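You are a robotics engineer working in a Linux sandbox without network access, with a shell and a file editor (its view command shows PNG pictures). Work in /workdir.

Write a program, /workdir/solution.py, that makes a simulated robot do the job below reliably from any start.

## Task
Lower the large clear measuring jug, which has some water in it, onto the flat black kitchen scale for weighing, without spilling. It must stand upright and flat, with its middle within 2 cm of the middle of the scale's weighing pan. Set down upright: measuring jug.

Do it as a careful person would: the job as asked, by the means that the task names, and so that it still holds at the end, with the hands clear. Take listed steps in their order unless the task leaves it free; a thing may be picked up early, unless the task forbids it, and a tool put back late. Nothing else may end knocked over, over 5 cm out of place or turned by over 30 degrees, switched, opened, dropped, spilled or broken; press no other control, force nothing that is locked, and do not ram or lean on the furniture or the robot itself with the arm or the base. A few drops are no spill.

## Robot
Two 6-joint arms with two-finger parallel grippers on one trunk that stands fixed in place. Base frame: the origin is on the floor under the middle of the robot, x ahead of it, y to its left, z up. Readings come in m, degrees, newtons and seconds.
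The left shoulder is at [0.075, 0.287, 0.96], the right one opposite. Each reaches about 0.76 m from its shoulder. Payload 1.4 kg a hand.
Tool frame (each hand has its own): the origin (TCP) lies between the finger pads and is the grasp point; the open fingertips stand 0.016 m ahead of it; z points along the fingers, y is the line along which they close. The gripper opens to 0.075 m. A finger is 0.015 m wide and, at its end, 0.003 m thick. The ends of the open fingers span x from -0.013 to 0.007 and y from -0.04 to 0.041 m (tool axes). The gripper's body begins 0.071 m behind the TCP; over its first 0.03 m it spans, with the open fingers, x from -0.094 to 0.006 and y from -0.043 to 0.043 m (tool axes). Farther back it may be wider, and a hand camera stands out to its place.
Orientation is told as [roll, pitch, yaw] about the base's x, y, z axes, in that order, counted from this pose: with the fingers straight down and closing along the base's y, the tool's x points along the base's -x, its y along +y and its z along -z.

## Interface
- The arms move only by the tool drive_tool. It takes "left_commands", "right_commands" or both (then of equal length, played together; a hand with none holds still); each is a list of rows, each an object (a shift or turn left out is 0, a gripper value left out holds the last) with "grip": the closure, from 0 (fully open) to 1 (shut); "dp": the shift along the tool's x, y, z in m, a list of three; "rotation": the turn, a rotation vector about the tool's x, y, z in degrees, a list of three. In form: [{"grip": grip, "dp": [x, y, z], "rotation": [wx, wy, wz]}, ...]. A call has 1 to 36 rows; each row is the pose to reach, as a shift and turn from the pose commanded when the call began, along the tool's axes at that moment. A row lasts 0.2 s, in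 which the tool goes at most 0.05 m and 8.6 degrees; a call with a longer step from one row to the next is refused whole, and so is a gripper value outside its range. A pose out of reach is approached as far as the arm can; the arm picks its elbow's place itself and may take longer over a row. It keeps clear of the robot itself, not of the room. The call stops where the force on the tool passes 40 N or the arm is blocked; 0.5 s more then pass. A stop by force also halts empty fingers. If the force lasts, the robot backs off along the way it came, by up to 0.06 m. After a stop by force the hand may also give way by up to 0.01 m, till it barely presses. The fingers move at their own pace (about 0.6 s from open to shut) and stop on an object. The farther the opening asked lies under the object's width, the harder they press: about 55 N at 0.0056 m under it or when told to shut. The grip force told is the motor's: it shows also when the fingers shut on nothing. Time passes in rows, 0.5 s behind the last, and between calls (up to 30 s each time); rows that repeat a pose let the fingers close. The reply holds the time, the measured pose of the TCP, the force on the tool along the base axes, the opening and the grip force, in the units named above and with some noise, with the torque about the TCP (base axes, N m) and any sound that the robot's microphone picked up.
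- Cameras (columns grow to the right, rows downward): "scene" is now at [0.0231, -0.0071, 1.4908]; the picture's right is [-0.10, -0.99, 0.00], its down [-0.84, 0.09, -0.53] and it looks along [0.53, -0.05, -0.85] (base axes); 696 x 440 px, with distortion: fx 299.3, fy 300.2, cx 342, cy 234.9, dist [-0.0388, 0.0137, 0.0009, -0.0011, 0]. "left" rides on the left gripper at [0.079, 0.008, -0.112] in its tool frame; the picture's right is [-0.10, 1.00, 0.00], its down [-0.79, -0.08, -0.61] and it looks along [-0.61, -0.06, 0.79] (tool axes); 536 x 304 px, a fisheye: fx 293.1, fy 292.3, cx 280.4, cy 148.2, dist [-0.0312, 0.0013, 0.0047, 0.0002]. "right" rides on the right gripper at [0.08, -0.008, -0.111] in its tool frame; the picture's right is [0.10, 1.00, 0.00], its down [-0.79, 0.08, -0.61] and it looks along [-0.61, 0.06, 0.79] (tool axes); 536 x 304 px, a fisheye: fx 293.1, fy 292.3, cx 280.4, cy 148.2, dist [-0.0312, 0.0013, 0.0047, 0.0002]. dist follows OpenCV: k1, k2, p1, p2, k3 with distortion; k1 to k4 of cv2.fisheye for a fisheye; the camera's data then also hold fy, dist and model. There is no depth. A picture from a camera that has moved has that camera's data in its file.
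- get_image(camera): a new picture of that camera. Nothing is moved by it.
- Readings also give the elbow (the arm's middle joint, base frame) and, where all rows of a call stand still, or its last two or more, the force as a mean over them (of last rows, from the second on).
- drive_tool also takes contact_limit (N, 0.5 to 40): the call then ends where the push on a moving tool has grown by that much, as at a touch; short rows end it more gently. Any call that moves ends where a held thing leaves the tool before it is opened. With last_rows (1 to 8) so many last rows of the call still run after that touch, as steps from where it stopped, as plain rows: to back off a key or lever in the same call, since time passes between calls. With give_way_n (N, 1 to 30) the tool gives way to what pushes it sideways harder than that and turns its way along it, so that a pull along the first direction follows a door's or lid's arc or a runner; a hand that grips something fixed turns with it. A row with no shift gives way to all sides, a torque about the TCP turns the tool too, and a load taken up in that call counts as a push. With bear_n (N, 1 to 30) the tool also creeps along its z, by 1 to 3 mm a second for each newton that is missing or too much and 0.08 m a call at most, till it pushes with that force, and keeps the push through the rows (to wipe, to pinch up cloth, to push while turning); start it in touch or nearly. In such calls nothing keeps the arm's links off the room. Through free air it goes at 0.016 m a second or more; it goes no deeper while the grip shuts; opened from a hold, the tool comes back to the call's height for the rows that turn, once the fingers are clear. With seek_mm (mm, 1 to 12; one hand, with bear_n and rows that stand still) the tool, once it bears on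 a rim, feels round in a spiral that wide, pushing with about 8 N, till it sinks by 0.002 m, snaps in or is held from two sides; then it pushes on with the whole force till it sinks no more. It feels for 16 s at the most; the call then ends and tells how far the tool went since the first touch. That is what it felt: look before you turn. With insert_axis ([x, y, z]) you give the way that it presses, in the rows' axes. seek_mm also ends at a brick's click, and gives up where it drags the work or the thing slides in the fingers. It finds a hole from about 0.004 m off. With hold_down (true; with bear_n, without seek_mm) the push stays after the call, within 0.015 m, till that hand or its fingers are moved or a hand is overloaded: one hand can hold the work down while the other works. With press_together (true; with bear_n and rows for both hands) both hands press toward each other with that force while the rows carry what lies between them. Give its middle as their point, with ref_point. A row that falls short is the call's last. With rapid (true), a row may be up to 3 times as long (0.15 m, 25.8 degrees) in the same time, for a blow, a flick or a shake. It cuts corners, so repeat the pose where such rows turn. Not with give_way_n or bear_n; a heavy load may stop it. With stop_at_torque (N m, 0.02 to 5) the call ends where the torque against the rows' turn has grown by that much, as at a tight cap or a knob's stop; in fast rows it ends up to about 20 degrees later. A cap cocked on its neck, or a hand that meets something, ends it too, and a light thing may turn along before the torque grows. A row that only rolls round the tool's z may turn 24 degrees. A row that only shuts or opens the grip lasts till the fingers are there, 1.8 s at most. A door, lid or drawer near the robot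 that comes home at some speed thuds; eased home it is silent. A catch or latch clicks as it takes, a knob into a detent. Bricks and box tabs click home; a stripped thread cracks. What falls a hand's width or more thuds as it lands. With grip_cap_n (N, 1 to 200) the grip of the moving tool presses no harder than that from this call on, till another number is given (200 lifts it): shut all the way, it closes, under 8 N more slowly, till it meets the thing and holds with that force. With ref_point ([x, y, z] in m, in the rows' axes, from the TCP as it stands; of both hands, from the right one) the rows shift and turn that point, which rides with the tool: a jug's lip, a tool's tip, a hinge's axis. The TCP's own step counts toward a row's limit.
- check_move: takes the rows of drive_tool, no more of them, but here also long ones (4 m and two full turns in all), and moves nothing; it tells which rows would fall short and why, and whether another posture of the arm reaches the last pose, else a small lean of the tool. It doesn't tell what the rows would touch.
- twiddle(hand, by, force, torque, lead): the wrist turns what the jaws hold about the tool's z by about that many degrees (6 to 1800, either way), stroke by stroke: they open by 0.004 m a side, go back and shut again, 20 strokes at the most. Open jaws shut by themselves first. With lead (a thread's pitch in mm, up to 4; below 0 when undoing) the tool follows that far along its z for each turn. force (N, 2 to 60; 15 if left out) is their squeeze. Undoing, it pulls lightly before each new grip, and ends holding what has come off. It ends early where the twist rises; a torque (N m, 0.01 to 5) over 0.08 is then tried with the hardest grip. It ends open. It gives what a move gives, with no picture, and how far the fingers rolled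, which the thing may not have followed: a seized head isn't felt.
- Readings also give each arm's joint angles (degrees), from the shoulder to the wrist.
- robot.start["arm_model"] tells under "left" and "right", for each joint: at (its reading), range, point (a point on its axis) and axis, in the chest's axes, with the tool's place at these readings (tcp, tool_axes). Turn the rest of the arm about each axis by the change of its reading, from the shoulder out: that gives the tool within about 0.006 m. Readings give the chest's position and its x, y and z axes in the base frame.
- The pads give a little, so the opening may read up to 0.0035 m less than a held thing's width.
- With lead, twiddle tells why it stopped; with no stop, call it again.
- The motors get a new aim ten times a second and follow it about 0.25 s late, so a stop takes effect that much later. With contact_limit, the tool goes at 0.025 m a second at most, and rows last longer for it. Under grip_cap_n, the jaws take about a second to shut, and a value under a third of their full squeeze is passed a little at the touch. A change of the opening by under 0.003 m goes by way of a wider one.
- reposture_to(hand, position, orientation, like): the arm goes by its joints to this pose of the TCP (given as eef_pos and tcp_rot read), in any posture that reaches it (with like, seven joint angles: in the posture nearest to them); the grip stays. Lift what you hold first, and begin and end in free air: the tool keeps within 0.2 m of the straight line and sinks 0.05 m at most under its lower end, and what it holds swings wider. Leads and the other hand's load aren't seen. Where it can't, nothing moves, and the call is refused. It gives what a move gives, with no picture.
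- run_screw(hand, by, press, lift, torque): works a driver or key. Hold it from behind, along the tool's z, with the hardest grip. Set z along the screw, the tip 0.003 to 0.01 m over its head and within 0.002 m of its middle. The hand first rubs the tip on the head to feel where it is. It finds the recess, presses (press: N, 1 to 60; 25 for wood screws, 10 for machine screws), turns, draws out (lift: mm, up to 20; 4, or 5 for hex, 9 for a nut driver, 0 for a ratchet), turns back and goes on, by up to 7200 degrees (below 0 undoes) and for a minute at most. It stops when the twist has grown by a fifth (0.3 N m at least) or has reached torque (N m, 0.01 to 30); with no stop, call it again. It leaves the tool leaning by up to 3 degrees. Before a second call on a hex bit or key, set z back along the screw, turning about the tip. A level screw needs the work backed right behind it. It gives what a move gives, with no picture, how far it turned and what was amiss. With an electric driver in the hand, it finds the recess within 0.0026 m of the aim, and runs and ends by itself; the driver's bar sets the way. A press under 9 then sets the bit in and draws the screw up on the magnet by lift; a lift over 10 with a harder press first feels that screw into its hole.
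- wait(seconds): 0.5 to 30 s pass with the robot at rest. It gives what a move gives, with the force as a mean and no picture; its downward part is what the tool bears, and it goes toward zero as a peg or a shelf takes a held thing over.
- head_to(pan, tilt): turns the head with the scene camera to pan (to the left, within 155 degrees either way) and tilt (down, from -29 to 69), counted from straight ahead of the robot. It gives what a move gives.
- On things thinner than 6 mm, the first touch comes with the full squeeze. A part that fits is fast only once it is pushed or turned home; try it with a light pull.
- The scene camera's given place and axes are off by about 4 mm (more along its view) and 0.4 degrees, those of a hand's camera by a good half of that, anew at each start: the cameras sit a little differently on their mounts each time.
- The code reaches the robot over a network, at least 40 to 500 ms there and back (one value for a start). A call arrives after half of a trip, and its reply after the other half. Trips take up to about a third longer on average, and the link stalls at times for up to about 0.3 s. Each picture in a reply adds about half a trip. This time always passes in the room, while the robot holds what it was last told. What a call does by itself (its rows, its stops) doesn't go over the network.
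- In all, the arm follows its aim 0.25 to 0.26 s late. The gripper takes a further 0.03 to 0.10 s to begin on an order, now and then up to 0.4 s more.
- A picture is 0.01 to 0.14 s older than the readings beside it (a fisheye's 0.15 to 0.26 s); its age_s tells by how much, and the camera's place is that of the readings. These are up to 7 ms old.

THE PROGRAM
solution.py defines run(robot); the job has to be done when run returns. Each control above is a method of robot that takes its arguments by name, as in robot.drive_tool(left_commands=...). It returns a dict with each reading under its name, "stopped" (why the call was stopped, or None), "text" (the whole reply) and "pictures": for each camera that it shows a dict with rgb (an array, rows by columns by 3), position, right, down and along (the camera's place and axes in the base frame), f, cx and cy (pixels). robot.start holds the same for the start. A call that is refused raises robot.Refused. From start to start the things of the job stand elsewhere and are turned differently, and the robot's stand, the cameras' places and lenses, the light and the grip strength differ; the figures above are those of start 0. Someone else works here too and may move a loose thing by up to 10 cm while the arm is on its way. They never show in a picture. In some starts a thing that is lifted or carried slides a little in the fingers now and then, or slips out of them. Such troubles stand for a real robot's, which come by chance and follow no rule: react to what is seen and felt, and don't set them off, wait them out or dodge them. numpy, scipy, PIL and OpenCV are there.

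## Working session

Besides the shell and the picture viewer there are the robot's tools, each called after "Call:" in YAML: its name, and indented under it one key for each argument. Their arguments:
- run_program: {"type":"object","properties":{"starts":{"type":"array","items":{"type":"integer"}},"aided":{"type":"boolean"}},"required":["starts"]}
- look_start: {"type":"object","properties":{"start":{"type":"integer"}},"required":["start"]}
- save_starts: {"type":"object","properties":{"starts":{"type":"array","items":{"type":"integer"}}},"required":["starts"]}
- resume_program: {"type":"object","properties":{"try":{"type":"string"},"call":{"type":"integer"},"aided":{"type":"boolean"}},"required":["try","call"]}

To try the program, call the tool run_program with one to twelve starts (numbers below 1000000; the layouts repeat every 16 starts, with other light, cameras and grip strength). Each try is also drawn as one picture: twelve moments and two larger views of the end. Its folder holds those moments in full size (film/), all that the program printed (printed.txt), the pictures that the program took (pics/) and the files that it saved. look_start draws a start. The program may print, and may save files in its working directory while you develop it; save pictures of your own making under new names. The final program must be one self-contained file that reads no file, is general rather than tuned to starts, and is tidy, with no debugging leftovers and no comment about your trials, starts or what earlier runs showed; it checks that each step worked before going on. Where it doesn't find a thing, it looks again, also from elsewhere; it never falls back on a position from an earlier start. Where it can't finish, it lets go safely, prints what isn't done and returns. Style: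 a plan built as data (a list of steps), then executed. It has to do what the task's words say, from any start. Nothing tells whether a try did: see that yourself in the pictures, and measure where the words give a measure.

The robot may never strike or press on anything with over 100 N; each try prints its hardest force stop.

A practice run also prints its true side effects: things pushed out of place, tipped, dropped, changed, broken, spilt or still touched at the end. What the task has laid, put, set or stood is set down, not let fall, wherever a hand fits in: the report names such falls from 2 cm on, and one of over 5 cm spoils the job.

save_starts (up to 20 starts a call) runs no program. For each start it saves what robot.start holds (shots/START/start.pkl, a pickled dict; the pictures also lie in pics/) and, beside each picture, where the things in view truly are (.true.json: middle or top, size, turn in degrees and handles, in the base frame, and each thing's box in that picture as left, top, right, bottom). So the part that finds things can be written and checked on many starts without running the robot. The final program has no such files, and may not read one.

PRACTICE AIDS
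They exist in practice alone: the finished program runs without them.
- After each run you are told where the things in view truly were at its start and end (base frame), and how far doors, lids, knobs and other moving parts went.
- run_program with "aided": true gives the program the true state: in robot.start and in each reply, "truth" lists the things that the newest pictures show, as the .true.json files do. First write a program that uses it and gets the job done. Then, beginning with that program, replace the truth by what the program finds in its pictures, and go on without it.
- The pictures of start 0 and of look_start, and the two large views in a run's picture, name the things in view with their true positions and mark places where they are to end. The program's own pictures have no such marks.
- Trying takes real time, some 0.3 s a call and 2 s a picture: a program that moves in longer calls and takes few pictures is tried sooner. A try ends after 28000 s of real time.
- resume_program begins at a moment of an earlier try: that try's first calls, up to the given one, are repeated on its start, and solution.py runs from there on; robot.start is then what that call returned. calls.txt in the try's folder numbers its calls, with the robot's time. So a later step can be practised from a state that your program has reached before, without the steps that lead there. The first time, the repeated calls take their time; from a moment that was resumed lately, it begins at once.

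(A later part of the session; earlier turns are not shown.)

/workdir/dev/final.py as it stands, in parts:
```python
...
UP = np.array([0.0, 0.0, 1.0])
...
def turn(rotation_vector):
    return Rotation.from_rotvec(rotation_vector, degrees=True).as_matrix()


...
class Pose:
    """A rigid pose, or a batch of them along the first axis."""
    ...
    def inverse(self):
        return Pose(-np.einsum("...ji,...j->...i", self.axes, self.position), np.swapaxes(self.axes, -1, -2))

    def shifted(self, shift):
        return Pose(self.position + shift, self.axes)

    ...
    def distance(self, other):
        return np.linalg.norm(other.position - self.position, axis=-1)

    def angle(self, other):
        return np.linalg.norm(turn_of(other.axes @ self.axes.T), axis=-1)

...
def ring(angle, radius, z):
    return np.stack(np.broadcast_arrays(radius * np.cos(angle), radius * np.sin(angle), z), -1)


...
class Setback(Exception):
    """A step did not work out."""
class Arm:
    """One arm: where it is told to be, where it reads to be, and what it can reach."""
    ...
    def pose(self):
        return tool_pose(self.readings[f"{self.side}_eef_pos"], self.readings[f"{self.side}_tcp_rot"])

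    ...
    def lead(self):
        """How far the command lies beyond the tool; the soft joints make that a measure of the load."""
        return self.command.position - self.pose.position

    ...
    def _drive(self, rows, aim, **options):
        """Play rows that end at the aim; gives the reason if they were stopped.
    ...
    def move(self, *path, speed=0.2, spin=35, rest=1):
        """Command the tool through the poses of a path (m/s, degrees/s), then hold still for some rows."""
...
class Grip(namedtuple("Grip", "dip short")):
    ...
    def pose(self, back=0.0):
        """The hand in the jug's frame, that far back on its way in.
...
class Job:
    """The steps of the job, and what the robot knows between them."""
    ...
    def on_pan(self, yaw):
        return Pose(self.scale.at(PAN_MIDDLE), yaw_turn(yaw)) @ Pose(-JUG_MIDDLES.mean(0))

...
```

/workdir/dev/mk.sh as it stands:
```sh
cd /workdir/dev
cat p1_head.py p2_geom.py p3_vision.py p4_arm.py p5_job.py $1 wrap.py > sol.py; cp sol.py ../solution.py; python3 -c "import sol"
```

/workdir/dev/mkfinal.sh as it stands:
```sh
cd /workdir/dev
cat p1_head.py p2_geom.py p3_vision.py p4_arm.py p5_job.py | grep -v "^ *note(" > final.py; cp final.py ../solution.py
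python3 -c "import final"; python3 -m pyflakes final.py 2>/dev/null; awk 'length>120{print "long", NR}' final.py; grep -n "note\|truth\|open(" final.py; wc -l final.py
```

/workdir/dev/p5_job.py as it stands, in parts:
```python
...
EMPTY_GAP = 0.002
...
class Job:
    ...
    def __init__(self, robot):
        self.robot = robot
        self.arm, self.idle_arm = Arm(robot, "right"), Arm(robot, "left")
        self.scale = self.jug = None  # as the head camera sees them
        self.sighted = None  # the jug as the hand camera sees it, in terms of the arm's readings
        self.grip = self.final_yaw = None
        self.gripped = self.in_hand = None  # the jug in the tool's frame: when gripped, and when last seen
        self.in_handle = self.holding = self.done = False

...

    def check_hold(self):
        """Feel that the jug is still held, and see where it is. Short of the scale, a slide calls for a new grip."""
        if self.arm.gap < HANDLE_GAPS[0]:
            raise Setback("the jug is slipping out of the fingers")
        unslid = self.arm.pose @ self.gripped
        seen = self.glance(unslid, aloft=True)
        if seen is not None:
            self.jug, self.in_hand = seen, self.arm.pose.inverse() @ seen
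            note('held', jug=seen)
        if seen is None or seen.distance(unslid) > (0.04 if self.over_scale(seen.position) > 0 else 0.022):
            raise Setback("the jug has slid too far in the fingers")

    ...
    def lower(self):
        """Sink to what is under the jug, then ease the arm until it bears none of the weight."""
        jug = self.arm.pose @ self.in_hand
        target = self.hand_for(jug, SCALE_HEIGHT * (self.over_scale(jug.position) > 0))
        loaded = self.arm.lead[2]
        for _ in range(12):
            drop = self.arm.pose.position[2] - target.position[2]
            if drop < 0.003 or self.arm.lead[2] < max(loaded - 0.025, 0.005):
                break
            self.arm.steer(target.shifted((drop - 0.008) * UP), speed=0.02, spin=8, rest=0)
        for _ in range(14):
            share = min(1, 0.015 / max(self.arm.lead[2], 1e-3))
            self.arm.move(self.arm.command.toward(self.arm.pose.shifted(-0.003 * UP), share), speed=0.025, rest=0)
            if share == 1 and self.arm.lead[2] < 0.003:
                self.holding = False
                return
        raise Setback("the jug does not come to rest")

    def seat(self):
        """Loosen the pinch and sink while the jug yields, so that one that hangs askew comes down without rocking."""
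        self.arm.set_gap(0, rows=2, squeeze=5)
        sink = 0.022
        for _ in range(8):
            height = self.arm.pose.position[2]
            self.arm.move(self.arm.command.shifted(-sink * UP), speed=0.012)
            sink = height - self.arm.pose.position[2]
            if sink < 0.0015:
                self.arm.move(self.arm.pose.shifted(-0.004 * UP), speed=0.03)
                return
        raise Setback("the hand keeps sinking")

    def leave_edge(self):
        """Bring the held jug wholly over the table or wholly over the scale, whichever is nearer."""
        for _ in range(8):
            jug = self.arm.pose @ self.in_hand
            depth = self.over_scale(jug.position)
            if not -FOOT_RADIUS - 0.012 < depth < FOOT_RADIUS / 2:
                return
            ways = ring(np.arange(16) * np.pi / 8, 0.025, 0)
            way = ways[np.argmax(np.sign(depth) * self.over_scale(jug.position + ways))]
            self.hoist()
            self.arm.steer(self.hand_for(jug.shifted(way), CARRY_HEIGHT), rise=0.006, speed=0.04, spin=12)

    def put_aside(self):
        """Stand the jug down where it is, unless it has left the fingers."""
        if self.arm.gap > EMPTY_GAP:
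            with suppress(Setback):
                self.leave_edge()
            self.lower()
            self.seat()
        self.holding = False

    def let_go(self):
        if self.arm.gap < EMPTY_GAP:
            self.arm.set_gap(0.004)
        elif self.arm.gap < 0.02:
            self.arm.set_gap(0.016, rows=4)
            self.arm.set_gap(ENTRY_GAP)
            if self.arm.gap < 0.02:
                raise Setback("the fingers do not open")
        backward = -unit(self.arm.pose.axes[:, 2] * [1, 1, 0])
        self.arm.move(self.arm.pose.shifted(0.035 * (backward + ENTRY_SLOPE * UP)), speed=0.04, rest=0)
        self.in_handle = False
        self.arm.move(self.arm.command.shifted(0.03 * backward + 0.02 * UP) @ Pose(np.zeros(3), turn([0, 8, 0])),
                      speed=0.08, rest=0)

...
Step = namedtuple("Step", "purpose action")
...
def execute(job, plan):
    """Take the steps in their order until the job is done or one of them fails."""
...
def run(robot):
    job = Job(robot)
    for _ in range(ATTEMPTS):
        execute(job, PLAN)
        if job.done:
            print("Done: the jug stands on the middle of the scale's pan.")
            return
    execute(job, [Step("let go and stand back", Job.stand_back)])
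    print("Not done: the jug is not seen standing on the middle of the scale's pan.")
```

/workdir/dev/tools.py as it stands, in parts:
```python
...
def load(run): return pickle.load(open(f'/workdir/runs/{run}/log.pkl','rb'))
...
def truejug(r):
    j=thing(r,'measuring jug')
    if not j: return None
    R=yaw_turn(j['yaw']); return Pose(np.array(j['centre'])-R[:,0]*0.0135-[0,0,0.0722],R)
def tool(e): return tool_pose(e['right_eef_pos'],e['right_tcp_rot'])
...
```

View /workdir/runs/032_start210/film.png

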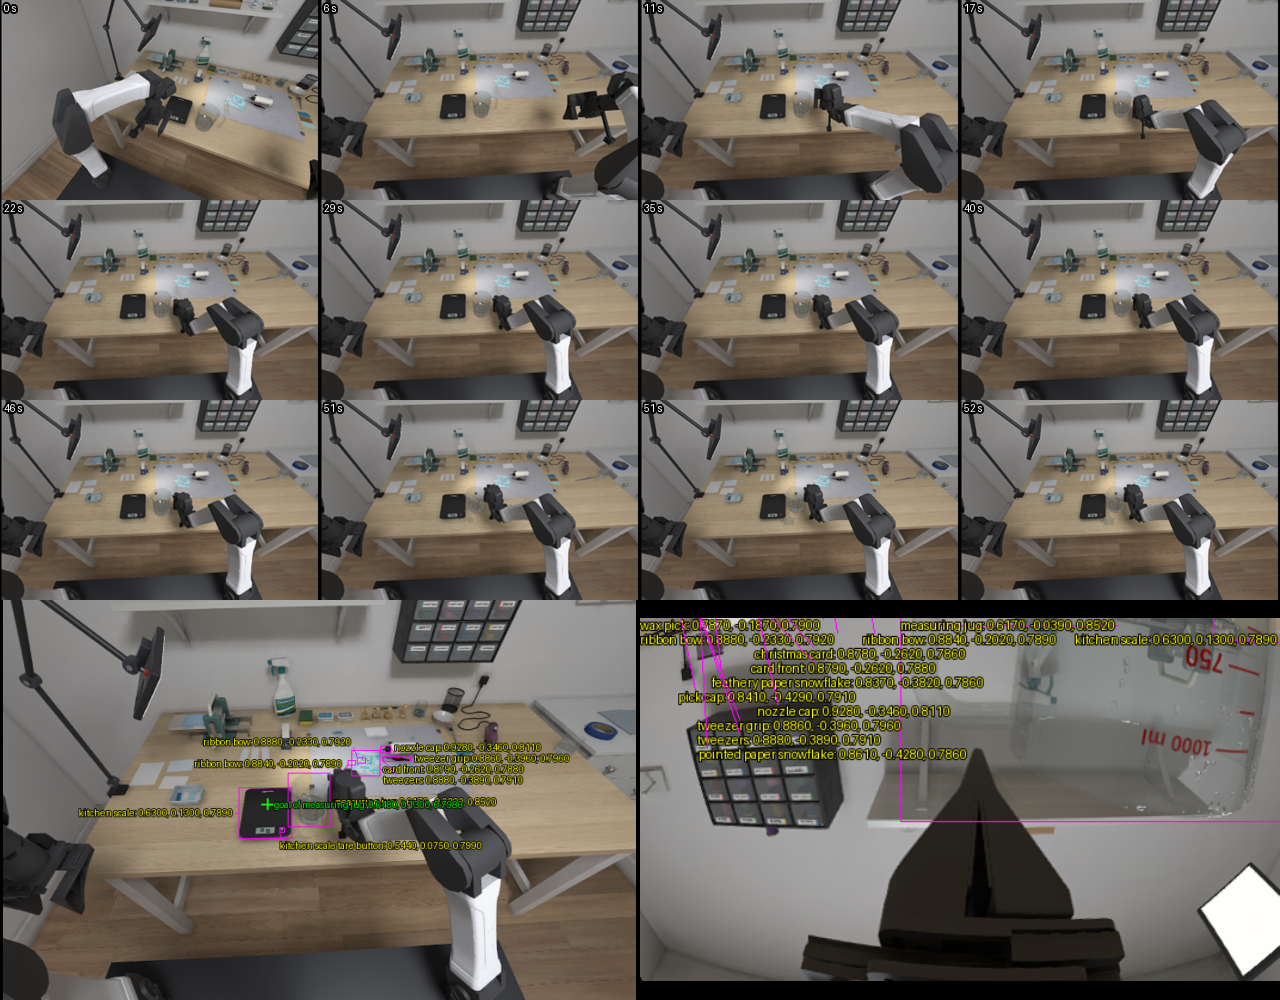

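```bash
cd /workdir/dev && cat > x_drop.py <<'E'


HEIGHT, GAP = 0.038, 0.014
def run(robot):
    arm = Arm(robot, "right")
    now = arm.pose
    arm.command = Pose(now.position + [0.014, 0.008, 0.047], turn([6, -8, 0]) @ now.axes)
    def foot():
        j = [t for t in arm.readings["truth"] if t["name"] == "measuring jug"][0]
        return j["centre"][2] - 0.852, j
    for _ in range(8):
        h, j = foot()
        if abs(h - HEIGHT) < 0.003: break
        arm.move(arm.command.shifted(np.clip(HEIGHT - h, -0.01, 0.006) * UP), speed=0.02)
    print("before", round(foot()[0], 4), foot()[1]["centre"], foot()[1]["tilt"], arm.lead)
    arm._drive([{"grip": 1 - GAP / 0.075}] * 4, arm.command)
    print("after", foot()[1]["centre"], foot()[1]["yaw"], foot()[1]["tilt"], arm.gap, arm.lead, arm.readings["stopped"])
E
sh mk.sh x_drop.py
```

```text
(no output)
```

Call:
resume_program:
  try: "031_start210"
  call: 39
  aided: true

```text
start 210: the program ran to its end; ended at 53 s after 4 calls; force stops 0; side effects: none; picture: runs/033_start210/film.png
truly, at the start (base frame, m): measuring jug middle [0.573, -0.074, 0.852], turned -90.0 degrees; kitchen scale pan top [0.648, 0.13, 0.798], turned -90.0 degrees; kitchen scale tare button middle [0.544, 0.075, 0.799], slid to -0.0 (shut 0.0, open 0.002); kitchen scale middle [0.63, 0.13, 0.789], turned -90.0 degrees
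truly, at the end (base frame, m): measuring jug middle [0.571, -0.088, 0.852], turned -51.0 degrees; kitchen scale pan top [0.648, 0.13, 0.798], turned -90.0 degrees; wax pick middle [0.787, -0.187, 0.79], turned 99.0 degrees; kitchen scale tare button middle [0.544, 0.075, 0.799], slid to -0.0 (shut 0.0, open 0.002); kitchen scale middle [0.63, 0.13, 0.789], turned -90.0 degrees; ribbon bow middle [0.884, -0.202, 0.789], turned to -4.5 degrees (shut -9.0, open 60.0); ribbon bow middle [0.888, -0.233, 0.792], turned to 0.0 degrees (shut -4.0, open 60.0); christmas card middle [0.878, -0.262, 0.786], turned -103.0 degrees; card front middle [0.879, -0.262, 0.788], turned to -0.0 degrees (shut 0.0, open 172.0); feathery paper snowflake middle [0.837, -0.382, 0.786], turned -72.0 degrees; pick cap middle [0.841, -0.429, 0.791], turned 69.0 degrees; tweezer grip middle [0.886, -0.396, 0.796], turned to -0.0 degrees (shut 0.0, open 4.0); tweezers middle [0.888, -0.389, 0.791], turned -99.0 degrees; nozzle cap middle [0.928, -0.346, 0.811], turned -10.0 degrees
truly, parts that move: kitchen scale tare button slides from 0 (shut) to 2 (open) mm: -0 at the start, -0 to -0 on the way, -0 at the end; ribbon bow turns from -9 (shut) to 60 (open) degrees: -4.5 at the start, -4.5 to -4.5 on the way, -4.5 at the end; card front turns from 0 (shut) to 172 (open) degrees: -0 at the start, -0 to -0 on the way, -0 at the end; ribbon bow turns from -4 (shut) to 60 (open) degrees: 0 at the start, 0 to 0 on the way, 0 at the end; tweezer grip turns from 0 (shut) to 4 (open) degrees: -0 at the start, -0 to -0 on the way, -0 at the end; ribbon bow turns from -9 (shut) to 60 (open) degrees: -4.5 at the start, -4.5 to -4.5 on the way, -4.5 at the end
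before 0.035 [0.568, -0.075, 0.887] 3 [0.0167 0.0095 0.0591]
after [0.571, -0.088, 0.852] -51.0 0 0.0138 [0.0039 0.0039 0.0243] None
```

```bash
cd /workdir/dev && cat > x_drop.py <<'E'


def run(robot):
    arm = Arm(robot, "right")
    now = arm.pose
    arm.command = Pose(now.position + [0.014, 0.008, 0.047], turn([6, -8, 0]) @ now.axes)
    def show(tag):
        j = [t for t in arm.readings["truth"] if t["name"] == "measuring jug"][0]
        print(tag, arm.readings["time"], j["centre"], j["yaw"], j["tilt"], "hand", arm.pose.position, "gap", arm.gap, arm.readings["right_grip_force"], arm.readings["stopped"])
    show("start")
    try:
        for i in range(5):
            arm.move(arm.command.shifted(np.array([0.017, 0.046, 0.006]) / 5), speed=0.05, rest=0)
            show(i)
    except Setback as e:
        show(e)
E
sh mk.sh x_drop.py
```

```text
(no output)
```

Call:
resume_program:
  try: "030_start210"
  call: 38
  aided: true

```text
start 210: the program ran to its end; ended at 53 s after 5 calls; force stops 0; side effects: jug is still touched; picture: runs/034_start210/film.png
truly, at the start (base frame, m): measuring jug middle [0.573, -0.074, 0.852], turned -90.0 degrees; kitchen scale pan top [0.648, 0.13, 0.798], turned -90.0 degrees; kitchen scale tare button middle [0.544, 0.075, 0.799], slid to -0.0 (shut 0.0, open 0.002); kitchen scale middle [0.63, 0.13, 0.789], turned -90.0 degrees
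truly, at the end (base frame, m): measuring jug middle [0.587, -0.032, 0.876], turned -85.0 degrees; kitchen scale pan top [0.648, 0.13, 0.798], turned -90.0 degrees; kitchen scale tare button middle [0.544, 0.075, 0.799], slid to -0.0 (shut 0.0, open 0.002); wax pick middle [0.787, -0.187, 0.79], turned 99.0 degrees; kitchen scale middle [0.63, 0.13, 0.789], turned -90.0 degrees; ribbon bow middle [0.884, -0.202, 0.789], turned to -4.5 degrees (shut -9.0, open 60.0); ribbon bow middle [0.888, -0.233, 0.792], turned to 0.0 degrees (shut -4.0, open 60.0); christmas card middle [0.878, -0.262, 0.786], turned -103.0 degrees; card front middle [0.879, -0.262, 0.788], turned to -0.0 degrees (shut 0.0, open 172.0); feathery paper snowflake middle [0.837, -0.382, 0.786], turned -72.0 degrees; pick cap middle [0.841, -0.429, 0.791], turned 69.0 degrees; tweezer grip middle [0.886, -0.396, 0.796], turned to -0.0 degrees (shut 0.0, open 4.0); tweezers middle [0.888, -0.389, 0.791], turned -99.0 degrees; nozzle cap middle [0.928, -0.346, 0.811], turned -10.0 degrees
truly, parts that move: kitchen scale tare button slides from 0 (shut) to 2 (open) mm: -0 at the start, -0 to -0 on the way, -0 at the end; ribbon bow turns from -9 (shut) to 60 (open) degrees: -4.5 at the start, -4.5 to -4.5 on the way, -4.5 at the end; card front turns from 0 (shut) to 172 (open) degrees: -0 at the start, -0 to -0 on the way, -0 at the end; ribbon bow turns from -4 (shut) to 60 (open) degrees: 0 at the start, 0 to 0 on the way, 0 at the end; tweezer grip turns from 0 (shut) to 4 (open) degrees: -0 at the start, -0 to -0 on the way, -0 at the end
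start 48.7 [0.573, -0.073, 0.886] -89.0 2 hand [ 0.5691 -0.152   0.9046] gap 0.0097 50.5 None
0 49.5 [0.575, -0.069, 0.889] -89.0 2 hand [ 0.5708 -0.1455  0.9073] gap 0.0097 50.9 None
1 50.3 [0.579, -0.06, 0.889] -89.0 2 hand [ 0.5746 -0.1367  0.9083] gap 0.0097 51.0 None
2 51.2 [0.577, -0.06, 0.868] -79.0 17 hand [ 0.581  -0.1251  0.9164] gap 0.0212 0.5 None
3 52.1 [0.582, -0.041, 0.873] -85.0 7 hand [ 0.5804 -0.1183  0.908 ] gap 0.0097 52.0 None
4 52.9 [0.587, -0.032, 0.876] -85.0 7 hand [ 0.585  -0.108   0.9121] gap 0.0097 52.1 None
```

```bash
cd /workdir/dev && sh mkfinal.sh >/dev/null; cat cmd_.py | head -60; cat x_moved.py; cat > t41.py <<'E'
from cmd_ import *
import glob,os
n=0
for d in sorted(glob.glob('../runs/0[12]*')):
    if not os.path.exists(d+'/log.pkl') or int(os.path.basename(d)[:3])<17: continue
    try: L=load(os.path.basename(d))
    except Exception as e: continue
    hold=False; rows=[]; ref=None
    for e in L:
        if e['call']=='note' and e['args'][0]=='==':
            s=e['args'][1]
            if s.startswith('lift'): hold=True; ref=None
            elif not s.startswith(('carry','lower')): hold=False
        if hold and e['call']=='drive_tool' and truejug(e):
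            r=tool(e).inverse()@truejug(e)
            if ref is None: ref=r
            rows.append((e['n'],round(ref.distance(r)*1000),round(ref.angle(r)),round(e['right_finger_gap']*1000),round((truejug(e).position[2]-0.78)*1000)))
    if not rows: continue
    n+=1
    big=[i for i in range(1,len(rows)) if abs(rows[i][1]-rows[i-1][1])>5 and rows[i][1]>0 or abs(rows[i][3]-10)>2]
    if big: print(os.path.basename(d),[rows[i] for i in big][:6])
print(n)
E
python3 t41.py
```

```text
from tools import *
import sys
def commands(L):
    c=None; out={}
    for e in L:
        if e['call']=='note': continue
        if c is None:
            c=tool(e)
            if 'right_commands' in e['kw']: c=PARKED['right']; continue
        rows=e['kw'].get('right_commands')
        if rows:
            r=rows[-1]; c=c@Pose(r.get('dp',[0,0,0]),turn(r.get('rotation',[0,0,0])))
            if e['stopped'] or 'out of reach' in e['text']: c=tool(e)
            out[e['n']]=(c,e)
    return out
if __name__=='__main__':
    for n,(c,e) in commands(load(sys.argv[1])).items():
        if int(sys.argv[2])<=n<=int(sys.argv[3]):
            t=tool(e); j=thing(e,'measuring jug')
            print(n,t.position.round(3),'off',(1000*(c.position-t.position)).round(),turn_of(c.axes@t.axes.T).round(1),'q',np.round(e['right_joint angles'])[[0,1,3,4,5,6]],'F',e['right_wrist_force'],e['right_wrist_torque'],j and (j['centre'],j['tilt']))

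_choose, _lift = Job.choose_grip, Job.lift
def _c(self):
    if not hasattr(self, 'faked'):
        self.faked = 0; self.rnd = np.random.default_rng(int(self.jug.position[0] * 1e6))
        self.jug = self.jug.shifted(ring(self.rnd.uniform(-1.5, 1.5), 0.07, 0))
    _choose(self)
def _l(self):
    _lift(self)
    if not self.faked:
        self.faked = 1; self.scale = self.scale.shifted(ring(self.rnd.uniform(0, 7), 0.08, 0))
PLAN = [s._replace(action={_choose: _c, _lift: _l}.get(s.action, s.action)) for s in PLAN]
018_start13 [(36, 10, 4, 10, 32)]
019_start0 [(40, 57, 32, 0, 7)]
019_start5 [(38, 13, 5, 10, 34)]
019_start7 [(41, 18, 5, 10, 31)]
021_start0 [(24, 8, 5, 10, 17)]
025_start0 [(38, 26, 2, 10, 20)]
025_start39 [(33, 16, 4, 10, 17)]
028_start0 [(42, 12, 2, 10, 30)]
028_start13 [(40, 10, 3, 10, 30)]
028_start47 [(37, 14, 6, 10, 26)]
50
```

```bash
cd /workdir/dev && cat > x_slip.py <<'E'


# practice only: the fingers go slack for a moment somewhere on the way
_carry, _drv = Job.carry, Arm._drive
def _c(self):
    if not hasattr(self.arm, 'slack_in'):
        self.arm.rnd = np.random.default_rng(int(self.jug.position[0] * 1e7))
        self.arm.slack_in = self.arm.rnd.integers(0, int(self.jug.distance(self.on_pan(-90)) / 0.05))
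    _carry(self)
def _d(self, rows, aim, **o):
    if hasattr(self, 'slack_in') and len(rows) >= 5 and 'dp' in rows[0]:
        self.slack_in -= 1
        if self.slack_in == -1:
            i = int(self.rnd.integers(0, len(rows) - 3))
            rows[i]['grip'] = 1 - 0.0215 / 0.075; rows[i + 3]['grip'] = 1.0
            j = [t for t in self.readings['truth'] if t['name'] == 'measuring jug'][0]
            r = _drv(self, rows, aim, **o)
            k = [t for t in self.readings['truth'] if t['name'] == 'measuring jug'][0]
            print('SLACK', j['centre'], '->', k['centre'], k['yaw'], k['tilt'], 'gap', self.gap, r)
            return r
    return _drv(self, rows, aim, **o)
Arm._drive = _d
PLAN = [s._replace(action={_carry: _c}.get(s.action, s.action)) for s in PLAN]
E
sh mk.sh x_slip.py
```

```text
(no output)
```

Call:
run_program:
  starts: [0,1,2,3,4,5,6,7,8,9]
  aided: true

```text
start 0: the program ran to its end; ended at 145 s after 110 calls; force stops 0; side effects: none; picture: runs/035_start0/film.png
truly, at the start (base frame, m): measuring jug middle [0.472, -0.143, 0.852], turned -90.0 degrees; kitchen scale pan top [0.598, 0.13, 0.798], turned -90.0 degrees; kitchen scale tare button middle [0.494, 0.075, 0.799], slid to -0.0 (shut 0.0, open 0.002); kitchen scale middle [0.58, 0.13, 0.789], turned -90.0 degrees
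truly, at the end (base frame, m): measuring jug middle [0.598, 0.122, 0.87], turned -75.0 degrees; kitchen scale pan top [0.598, 0.13, 0.798], turned -90.0 degrees
truly, parts that move: kitchen scale tare button slides from 0 (shut) to 2 (open) mm: -0 at the start, -0 to -0 on the way, -0 at the end; card front turns from 0 (shut) to 172 (open) degrees: -0 at the start, -0 to -0 on the way, -0 at the end; ribbon bow turns from -9 (shut) to 60 (open) degrees: -4.5 at the start, -4.5 to -4.5 on the way, -4.5 at the end; ribbon bow turns from -9 (shut) to 60 (open) degrees: -4.5 at the start, -4.5 to -4.5 on the way, -4.5 at the end; ribbon bow turns from -4 (shut) to 60 (open) degrees: 0 at the start, 0 to 0 on the way, 0 at the end; tweezer grip turns from 0 (shut) to 4 (open) degrees: -0 at the start, -0 to -0 on the way, -0 at the end; punch lever turns from 0 (shut) to 16 (open) degrees: -0 at the start, -0 to -0 on the way, -0 at the end
SLACK [0.489, -0.104, 0.894] -> [0.523, -0.093, 0.852] -48.0 0 gap 0.0 None
Could not carry the jug over the pan: the jug is slipping out of the fingers
Done: the jug stands on the middle of the scale's pan.

start 1: the program ran to its end; ended at 149 s after 117 calls; force stops 0; side effects: none; picture: runs/035_start1/film.png
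truly, at the start (base frame, m): measuring jug middle [0.474, -0.085, 0.852], turned -90.0 degrees; kitchen scale pan top [0.598, 0.13, 0.798], turned -90.0 degrees; kitchen scale tare button middle [0.494, 0.075, 0.799], slid to -0.0 (shut 0.0, open 0.002); kitchen scale middle [0.58, 0.13, 0.789], turned -90.0 degrees; filming light switch middle [0.6, 0.331, 1.257], slid to -0.0 (shut 0.0, open 0.01)
truly, at the end (base frame, m): measuring jug middle [0.593, 0.115, 0.87], turned -88.0 degrees; kitchen scale pan top [0.598, 0.13, 0.798], turned -90.0 degrees
truly, parts that move: kitchen scale tare button slides from 0 (shut) to 2 (open) mm: -0 at the start, -0 to -0 on the way, -0 at the end; filming light switch slides from 0 (shut) to 10 (open) mm: -0 at the start, -0 to -0 on the way, -0 at the end; ribbon bow turns from -9 (shut) to 60 (open) degrees: -4.5 at the start, -4.5 to -4.5 on the way, -4.5 at the end; card front turns from 0 (shut) to 172 (open) degrees: -0 at the start, -0 to -0 on the way, -0 at the end; ribbon bow turns from -4 (shut) to 60 (open) degrees: 0 at the start, 0 to 0 on the way, 0 at the end; ribbon bow turns from -9 (shut) to 60 (open) degrees: -4.5 at the start, -4.5 to -4.5 on the way, -4.5 at the end; tweezer grip turns from 0 (shut) to 4 (open) degrees: -0 at the start, -0 to -0 on the way, -0 at the end; punch lever turns from 0 (shut) to 16 (open) degrees: -0 at the start, -0 to -0 on the way, -0 at the end
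SLACK [0.549, 0.039, 0.879] -> [0.595, 0.079, 0.87] -61.0 0 gap 0.0 None
Could not carry the jug over the pan: the jug is slipping out of the fingers
Done: the jug stands on the middle of the scale's pan.

start 2: the program ran to its end; ended at 217 s after 173 calls; force stops 0; side effects: none; picture: runs/035_start2/film.png
truly, at the start (base frame, m): measuring jug middle [0.573, -0.074, 0.852], turned -90.0 degrees; kitchen scale pan top [0.648, 0.13, 0.798], turned -90.0 degrees; kitchen scale tare button middle [0.544, 0.075, 0.799], slid to -0.0 (shut 0.0, open 0.002); kitchen scale middle [0.63, 0.13, 0.789], turned -90.0 degrees
truly, at the end (base frame, m): measuring jug middle [0.651, 0.121, 0.87], turned -78.0 degrees; kitchen scale pan top [0.648, 0.13, 0.798], turned -90.0 degrees
truly, parts that move: kitchen scale tare button slides from 0 (shut) to 2 (open) mm: -0 at the start, -0 to -0 on the way, -0 at the end; ribbon bow turns from -9 (shut) to 60 (open) degrees: -4.5 at the start, -4.5 to -4.5 on the way, -4.5 at the end; card front turns from 0 (shut) to 172 (open) degrees: -0 at the start, -0 to -0 on the way, -0 at the end; ribbon bow turns from -4 (shut) to 60 (open) degrees: 0 at the start, 0 to 0 on the way, 0 at the end; tweezer grip turns from 0 (shut) to 4 (open) degrees: -0 at the start, -0 to -0 on the way, -0 at the end; punch lever turns from 0 (shut) to 16 (open) degrees: -0 at the start, -0 to -0 on the way, -0 at the end; filming light switch slides from 0 (shut) to 10 (open) mm: -0 at the start, -0 to -0 on the way, -0 at the end
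SLACK [0.573, -0.076, 0.886] -> [0.605, -0.074, 0.852] -51.0 0 gap 0.0 None
Could not carry the jug over the pan: the jug is slipping out of the fingers
Could not check that the jug stands on the middle of the pan: the jug is not on the middle of the pan
Done: the jug stands on the middle of the scale's pan.

start 3: the program ran to its end; ended at 147 s after 109 calls; force stops 0; side effects: none; picture: runs/035_start3/film.png
truly, at the start (base frame, m): measuring jug middle [0.439, -0.133, 0.852], turned -90.0 degrees; kitchen scale pan top [0.598, 0.13, 0.798], turned -90.0 degrees; kitchen scale tare button middle [0.494, 0.075, 0.799], slid to -0.0 (shut 0.0, open 0.002); kitchen scale middle [0.58, 0.13, 0.789], turned -90.0 degrees
truly, at the end (base frame, m): measuring jug middle [0.605, 0.123, 0.87], turned -77.0 degrees; kitchen scale pan top [0.598, 0.13, 0.798], turned -90.0 degrees
truly, parts that move: kitchen scale tare button slides from 0 (shut) to 2 (open) mm: -0 at the start, -0 to -0 on the way, -0 at the end; card front turns from 0 (shut) to 172 (open) degrees: -0 at the start, -0 to -0 on the way, -0 at the end; ribbon bow turns from -9 (shut) to 60 (open) degrees: -4.5 at the start, -4.5 to -4.5 on the way, -4.5 at the end; ribbon bow turns from -4 (shut) to 60 (open) degrees: 0 at the start, 0 to 0 on the way, 0 at the end; tweezer grip turns from 0 (shut) to 4 (open) degrees: -0 at the start, -0 to -0 on the way, -0 at the end; punch lever turns from 0 (shut) to 16 (open) degrees: -0 at the start, -0 to -0 on the way, -0 at the end
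SLACK [0.492, -0.057, 0.889] -> [0.532, -0.03, 0.852] -51.0 0 gap 0.0 None
Could not carry the jug over the pan: the jug is slipping out of the fingers
Done: the jug stands on the middle of the scale's pan.

start 4: the program ran to its end; ended at 208 s after 123 calls; force stops 0; side effects: none; picture: runs/035_start4/film.png
truly, at the start (base frame, m): measuring jug middle [0.653, -0.098, 0.852], turned -90.0 degrees; kitchen scale pan top [0.698, 0.13, 0.798], turned -90.0 degrees; kitchen scale tare button middle [0.594, 0.075, 0.799], slid to -0.0 (shut 0.0, open 0.002); kitchen scale middle [0.68, 0.13, 0.789], turned -90.0 degrees
truly, at the end (base frame, m): measuring jug middle [0.703, 0.124, 0.87], turned -77.0 degrees; kitchen scale pan top [0.698, 0.13, 0.798], turned -90.0 degrees
truly, parts that move: kitchen scale tare button slides from 0 (shut) to 2 (open) mm: -0 at the start, -0 to -0 on the way, -0 at the end; ribbon bow turns from -9 (shut) to 60 (open) degrees: -4.5 at the start, -4.5 to -4.5 on the way, -4.5 at the end; card front turns from 0 (shut) to 172 (open) degrees: -0 at the start, -0 to -0 on the way, -0 at the end; ribbon bow turns from -4 (shut) to 60 (open) degrees: 0 at the start, 0 to 0 on the way, 0 at the end; tweezer grip turns from 0 (shut) to 4 (open) degrees: -0 at the start, -0 to -0 on the way, -0 at the end; punch lever turns from 0 (shut) to 16 (open) degrees: -0 at the start, -0 to -0 on the way, -0 at the end
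SLACK [0.659, -0.056, 0.891] -> [0.681, -0.111, 0.852] -64.0 0 gap 0.0 None
Could not carry the jug over the pan: the jug is slipping out of the fingers
Done: the jug stands on the middle of the scale's pan.

start 5: the program ran to its end; ended at 176 s after 143 calls; force stops 0; side effects: none; picture: runs/035_start5/film.png
truly, at the start (base frame, m): measuring jug middle [0.548, -0.246, 0.852], turned -90.0 degrees; kitchen scale pan top [0.598, 0.13, 0.798], turned -90.0 degrees; kitchen scale tare button middle [0.494, 0.075, 0.799], slid to -0.0 (shut 0.0, open 0.002); kitchen scale middle [0.58, 0.13, 0.789], turned -90.0 degrees
truly, at the end (base frame, m): measuring jug middle [0.595, 0.126, 0.87], turned -74.0 degrees; kitchen scale pan top [0.598, 0.13, 0.798], turned -90.0 degrees
truly, parts that move: kitchen scale tare button slides from 0 (shut) to 2 (open) mm: -0 at the start, -0 to -0 on the way, -0 at the end; tweezer grip turns from 0 (shut) to 4 (open) degrees: -0 at the start, -0 to -0 on the way, -0 at the end; card front turns from 0 (shut) to 172 (open) degrees: -0 at the start, -0 to -0 on the way, -0 at the end; ribbon bow turns from -4 (shut) to 60 (open) degrees: 0 at the start, 0 to 0 on the way, 0 at the end; ribbon bow turns from -9 (shut) to 60 (open) degrees: -4.5 at the start, -4.5 to -4.5 on the way, -4.5 at the end; punch lever turns from 0 (shut) to 16 (open) degrees: -0 at the start, -0 to -0 on the way, -0 at the end; filming light switch slides from 0 (shut) to 10 (open) mm: -0 at the start, -0 to -0 on the way, -0 at the end
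SLACK [0.558, -0.156, 0.883] -> [0.58, -0.109, 0.858] -89.0 7 gap 0.009 None
Could not carry the jug over the pan: the arm does not follow its command
Done: the jug stands on the middle of the scale's pan.

start 6: the program ran to its end; ended at 293 s after 175 calls; force stops 0; side effects: none; picture: runs/035_start6/film.png
truly, at the start (base frame, m): measuring jug middle [0.584, -0.03, 0.852], turned -90.0 degrees; kitchen scale pan top [0.648, 0.18, 0.798], turned -90.0 degrees; kitchen scale tare button middle [0.544, 0.125, 0.799], slid to -0.0 (shut 0.0, open 0.002); kitchen scale middle [0.63, 0.18, 0.789], turned -90.0 degrees; filming light switch middle [0.65, 0.381, 1.257], slid to -0.0 (shut 0.0, open 0.01)
truly, at the end (base frame, m): measuring jug middle [0.648, 0.168, 0.87], turned -72.0 degrees; kitchen scale pan top [0.648, 0.18, 0.798], turned -90.0 degrees
truly, parts that move: kitchen scale tare button slides from 0 (shut) to 2 (open) mm: -0 at the start, -0 to -0 on the way, -0 at the end; filming light switch slides from 0 (shut) to 10 (open) mm: -0 at the start, -0 to -0 on the way, -0 at the end; ribbon bow turns from -9 (shut) to 60 (open) degrees: -4.5 at the start, -4.5 to -4.5 on the way, -4.5 at the end; card front turns from 0 (shut) to 172 (open) degrees: -0 at the start, -0 to -0 on the way, -0 at the end; ribbon bow turns from -4 (shut) to 60 (open) degrees: 0 at the start, 0 to 0 on the way, 0 at the end; tweezer grip turns from 0 (shut) to 4 (open) degrees: -0 at the start, -0 to -0 on the way, -0 at the end; punch lever turns from 0 (shut) to 16 (open) degrees: -0 at the start, -0 to -0 on the way, -0 at the end
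SLACK [0.61, 0.059, 0.895] -> [0.644, 0.041, 0.859] -53.0 14 gap 0.0 None
Could not carry the jug over the pan: the jug is slipping out of the fingers
Could not carry the jug over the pan: the way leads out of the arm's reach
Done: the jug stands on the middle of the scale's pan.

start 7: the program ran to its end; ended at 157 s after 125 calls; force stops 0; side effects: none; picture: runs/035_start7/film.png
truly, at the start (base frame, m): measuring jug middle [0.536, -0.226, 0.852], turned -90.0 degrees; kitchen scale pan top [0.648, 0.13, 0.798], turned -90.0 degrees; kitchen scale tare button middle [0.544, 0.075, 0.799], slid to -0.0 (shut 0.0, open 0.002); kitchen scale middle [0.63, 0.13, 0.789], turned -90.0 degrees
truly, at the end (base frame, m): measuring jug middle [0.661, 0.123, 0.87], turned -52.0 degrees; kitchen scale pan top [0.648, 0.13, 0.798], turned -90.0 degrees
truly, parts that move: kitchen scale tare button slides from 0 (shut) to 2 (open) mm: -0 at the start, -0 to -0 on the way, -0 at the end; card front turns from 0 (shut) to 172 (open) degrees: -0 at the start, -0 to -0 on the way, -0 at the end; ribbon bow turns from -4 (shut) to 60 (open) degrees: 0 at the start, 0 to 0 on the way, 0 at the end; tweezer grip turns from 0 (shut) to 4 (open) degrees: -0 at the start, -0 to -0 on the way, -0 at the end; ribbon bow turns from -9 (shut) to 60 (open) degrees: -4.5 at the start, -4.5 to -4.5 on the way, -4.5 at the end; punch lever turns from 0 (shut) to 16 (open) degrees: -0 at the start, -0 to -0 on the way, -0 at the end; ribbon bow turns from -9 (shut) to 60 (open) degrees: -4.5 at the start, -4.5 to -4.5 on the way, -4.5 at the end; ribbon bow turns from -4 (shut) to 60 (open) degrees: 0 at the start, 0 to 0 on the way, 0 at the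 end
SLACK [0.593, -0.053, 0.886] -> [0.626, -0.039, 0.852] -27.0 0 gap 0.0 None
Could not carry the jug over the pan: the jug is slipping out of the fingers
Done: the jug stands on the middle of the scale's pan.

start 8: the program ran to its end; ended at 215 s after 121 calls; force stops 0; side effects: none; picture: runs/035_start8/film.png
truly, at the start (base frame, m): measuring jug middle [0.528, -0.2, 0.852], turned -90.0 degrees; kitchen scale pan top [0.648, 0.13, 0.798], turned -90.0 degrees; kitchen scale tare button middle [0.544, 0.075, 0.799], slid to -0.0 (shut 0.0, open 0.002); kitchen scale middle [0.63, 0.13, 0.789], turned -90.0 degrees
truly, at the end (base frame, m): measuring jug middle [0.645, 0.124, 0.87], turned -84.0 degrees; kitchen scale pan top [0.648, 0.13, 0.798], turned -90.0 degrees
truly, parts that move: kitchen scale tare button slides from 0 (shut) to 2 (open) mm: -0 at the start, -0 to -0 on the way, -0 at the end; card front turns from 0 (shut) to 172 (open) degrees: -0 at the start, -0 to -0 on the way, -0 at the end; ribbon bow turns from -4 (shut) to 60 (open) degrees: 0 at the start, 0 to 0 on the way, 0 at the end; ribbon bow turns from -9 (shut) to 60 (open) degrees: -4.5 at the start, -4.5 to -4.5 on the way, -4.5 at the end; tweezer grip turns from 0 (shut) to 4 (open) degrees: -0 at the start, -0 to -0 on the way, -0 at the end; punch lever turns from 0 (shut) to 16 (open) degrees: -0 at the start, -0 to -0 on the way, -0 at the end
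SLACK [0.558, -0.115, 0.886] -> [0.578, -0.068, 0.858] -84.0 7 gap 0.0094 None
Could not carry the jug over the pan: the jug has slid too far in the fingers
Done: the jug stands on the middle of the scale's pan.

start 9: the program ran to its end; ended at 171 s after 116 calls; force stops 0; side effects: none; picture: runs/035_start9/film.png
truly, at the start (base frame, m): measuring jug middle [0.623, -0.13, 0.852], turned -90.0 degrees; kitchen scale pan top [0.648, 0.18, 0.798], turned -90.0 degrees; kitchen scale tare button middle [0.544, 0.125, 0.799], slid to -0.0 (shut 0.0, open 0.002)
truly, at the end (base frame, m): measuring jug middle [0.658, 0.167, 0.87], turned -85.0 degrees; kitchen scale pan top [0.648, 0.18, 0.798], turned -90.0 degrees
truly, parts that move: kitchen scale tare button slides from 0 (shut) to 2 (open) mm: -0 at the start, -0 to -0 on the way, -0 at the end; card front turns from 0 (shut) to 172 (open) degrees: -0 at the start, -0 to -0 on the way, -0 at the end; ribbon bow turns from -4 (shut) to 60 (open) degrees: 0 at the start, 0 to 0 on the way, 0 at the end; ribbon bow turns from -9 (shut) to 60 (open) degrees: -4.5 at the start, -4.5 to -4.5 on the way, -4.5 at the end; tweezer grip turns from 0 (shut) to 4 (open) degrees: -0 at the start, -0 to -0 on the way, -0 at the end; punch lever turns from 0 (shut) to 16 (open) degrees: -0 at the start, -0 to -0 on the way, -0 at the end
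SLACK [0.631, -0.036, 0.887] -> [0.647, -0.042, 0.856] -68.0 4 gap 0.0 None
Could not carry the jug over the pan: the jug is slipping out of the fingers
Could not carry the jug over the pan: the jug has slid too far in the fingers
Done: the jug stands on the middle of the scale's pan.
```

```bash
cd /workdir/dev && cp p5_job.py p5_job_run030.py && python3 - <<'E'
s=open('p5_job.py').read()
def rep(a,b):
    global s
    assert s.count(a)==1,(a,s.count(a))
    s=s.replace(a,b)
rep("self.in_handle = self.holding = self.done = False","self.in_handle = self.holding = self.fell = self.done = False")
rep('''    def check_hold(self):
''','''    def check_fingers(self):
        if self.arm.gap < EMPTY_GAP:
            raise Setback("the jug has left the fingers")

    def check_hold(self):
''')
rep('''            if share == 1 and self.arm.lead[2] < 0.003:
''','''            self.check_fingers()
            if share == 1 and self.arm.lead[2] < 0.003:
''')
rep('''            height = self.arm.pose.position[2]
            self.arm.move(self.arm.command.shifted(-sink * UP), speed=0.012)
''','''            self.check_fingers()
            height = self.arm.pose.position[2]
            self.arm.move(self.arm.command.shifted(-sink * UP), speed=0.012)
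''')
rep('''            ways = ring(np.arange(16) * np.pi / 8, 0.025, 0)
''','''            self.check_fingers()
            ways = ring(np.arange(16) * np.pi / 8, 0.025, 0)
''')
rep('''        if self.arm.gap > EMPTY_GAP:
            with suppress(Setback):
                self.leave_edge()
            self.lower()
            self.seat()
''','''        if self.arm.gap < EMPTY_GAP:
            self.fell = True
        else:
            with suppress(Setback):
                self.leave_edge()
            self.lower()
            self.seat()
''')
rep('''            print("Done: the jug stands on the middle of the scale's pan.")
            return
    execute(job, [Step("let go and stand back", Job.stand_back)])
    print("Not done: the jug is not seen standing on the middle of the scale's pan.")
''','''            print("The jug stands on the middle of the scale's pan.")
            break
    else:
        execute(job, [Step("let go and stand back", Job.stand_back)])
        print("Not done: the jug is not seen standing on the middle of the scale's pan.")
    if job.fell:
        print("The jug fell out of the fingers on the way, so some water may have been spilt.")
''')
open('p5_job.py','w').write(s)
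E
diff p5_job_run030.py p5_job.py; cat > x_slip2.py <<'E'


# practice only: the fingers go slack across the end of a call, in the carry or while lowering
_carry, _drv = Job.carry, Arm._drive
def _c(self):
    if not hasattr(self.arm, 'slack_in'):
        rnd = np.random.default_rng(int(self.jug.position[0] * 1e7))
        n = int(self.jug.distance(self.on_pan(-90)) / 0.05)
        self.arm.slack_in = rnd.integers(max(n - 3, 0), n + 3)
    _carry(self)
def _d(self, rows, aim, **o):
    if hasattr(self, 'slack_in') and 'dp' in rows[0]:
        self.slack_in -= 1
        if self.slack_in in (-1, -2):
            if self.slack_in == -1: rows[-1]['grip'] = 1 - 0.0215 / 0.075
            else: rows[0]['grip'] = 1.0
            j = [t for t in self.readings['truth'] if t['name'] == 'measuring jug'][0]
            r = _drv(self, rows, aim, **o)
            k = [t for t in self.readings['truth'] if t['name'] == 'measuring jug'][0]
            print('SLACK', j['centre'], '->', k['centre'], k['yaw'], k['tilt'], 'gap', self.gap, r)
            return r
    return _drv(self, rows, aim, **o)
Arm._drive = _d
PLAN = [s._replace(action={_carry: _c}.get(s.action, s.action)) for s in PLAN]
E
sh mk.sh x_slip2.py
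```

```text
58c58
<         self.in_handle = self.holding = self.done = False
---
>         self.in_handle = self.holding = self.fell = self.done = False
92a93,96
>     def check_fingers(self):
>         if self.arm.gap < EMPTY_GAP:
>             raise Setback("the jug has left the fingers")
> 
286a291
>             self.check_fingers()
296a302
>             self.check_fingers()
311a318
>             self.check_fingers()
319c326,328
<         if self.arm.gap > EMPTY_GAP:
---
>         if self.arm.gap < EMPTY_GAP:
>             self.fell = True
>         else:
383,386c392,398
<             print("Done: the jug stands on the middle of the scale's pan.")
<             return
<     execute(job, [Step("let go and stand back", Job.stand_back)])
<     print("Not done: the jug is not seen standing on the middle of the scale's pan.")
---
>             print("The jug stands on the middle of the scale's pan.")
>             break
>     else:
>         execute(job, [Step("let go and stand back", Job.stand_back)])
>         print("Not done: the jug is not seen standing on the middle of the scale's pan.")
>     if job.fell:
>         print("The jug fell out of the fingers on the way, so some water may have been spilt.")
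```

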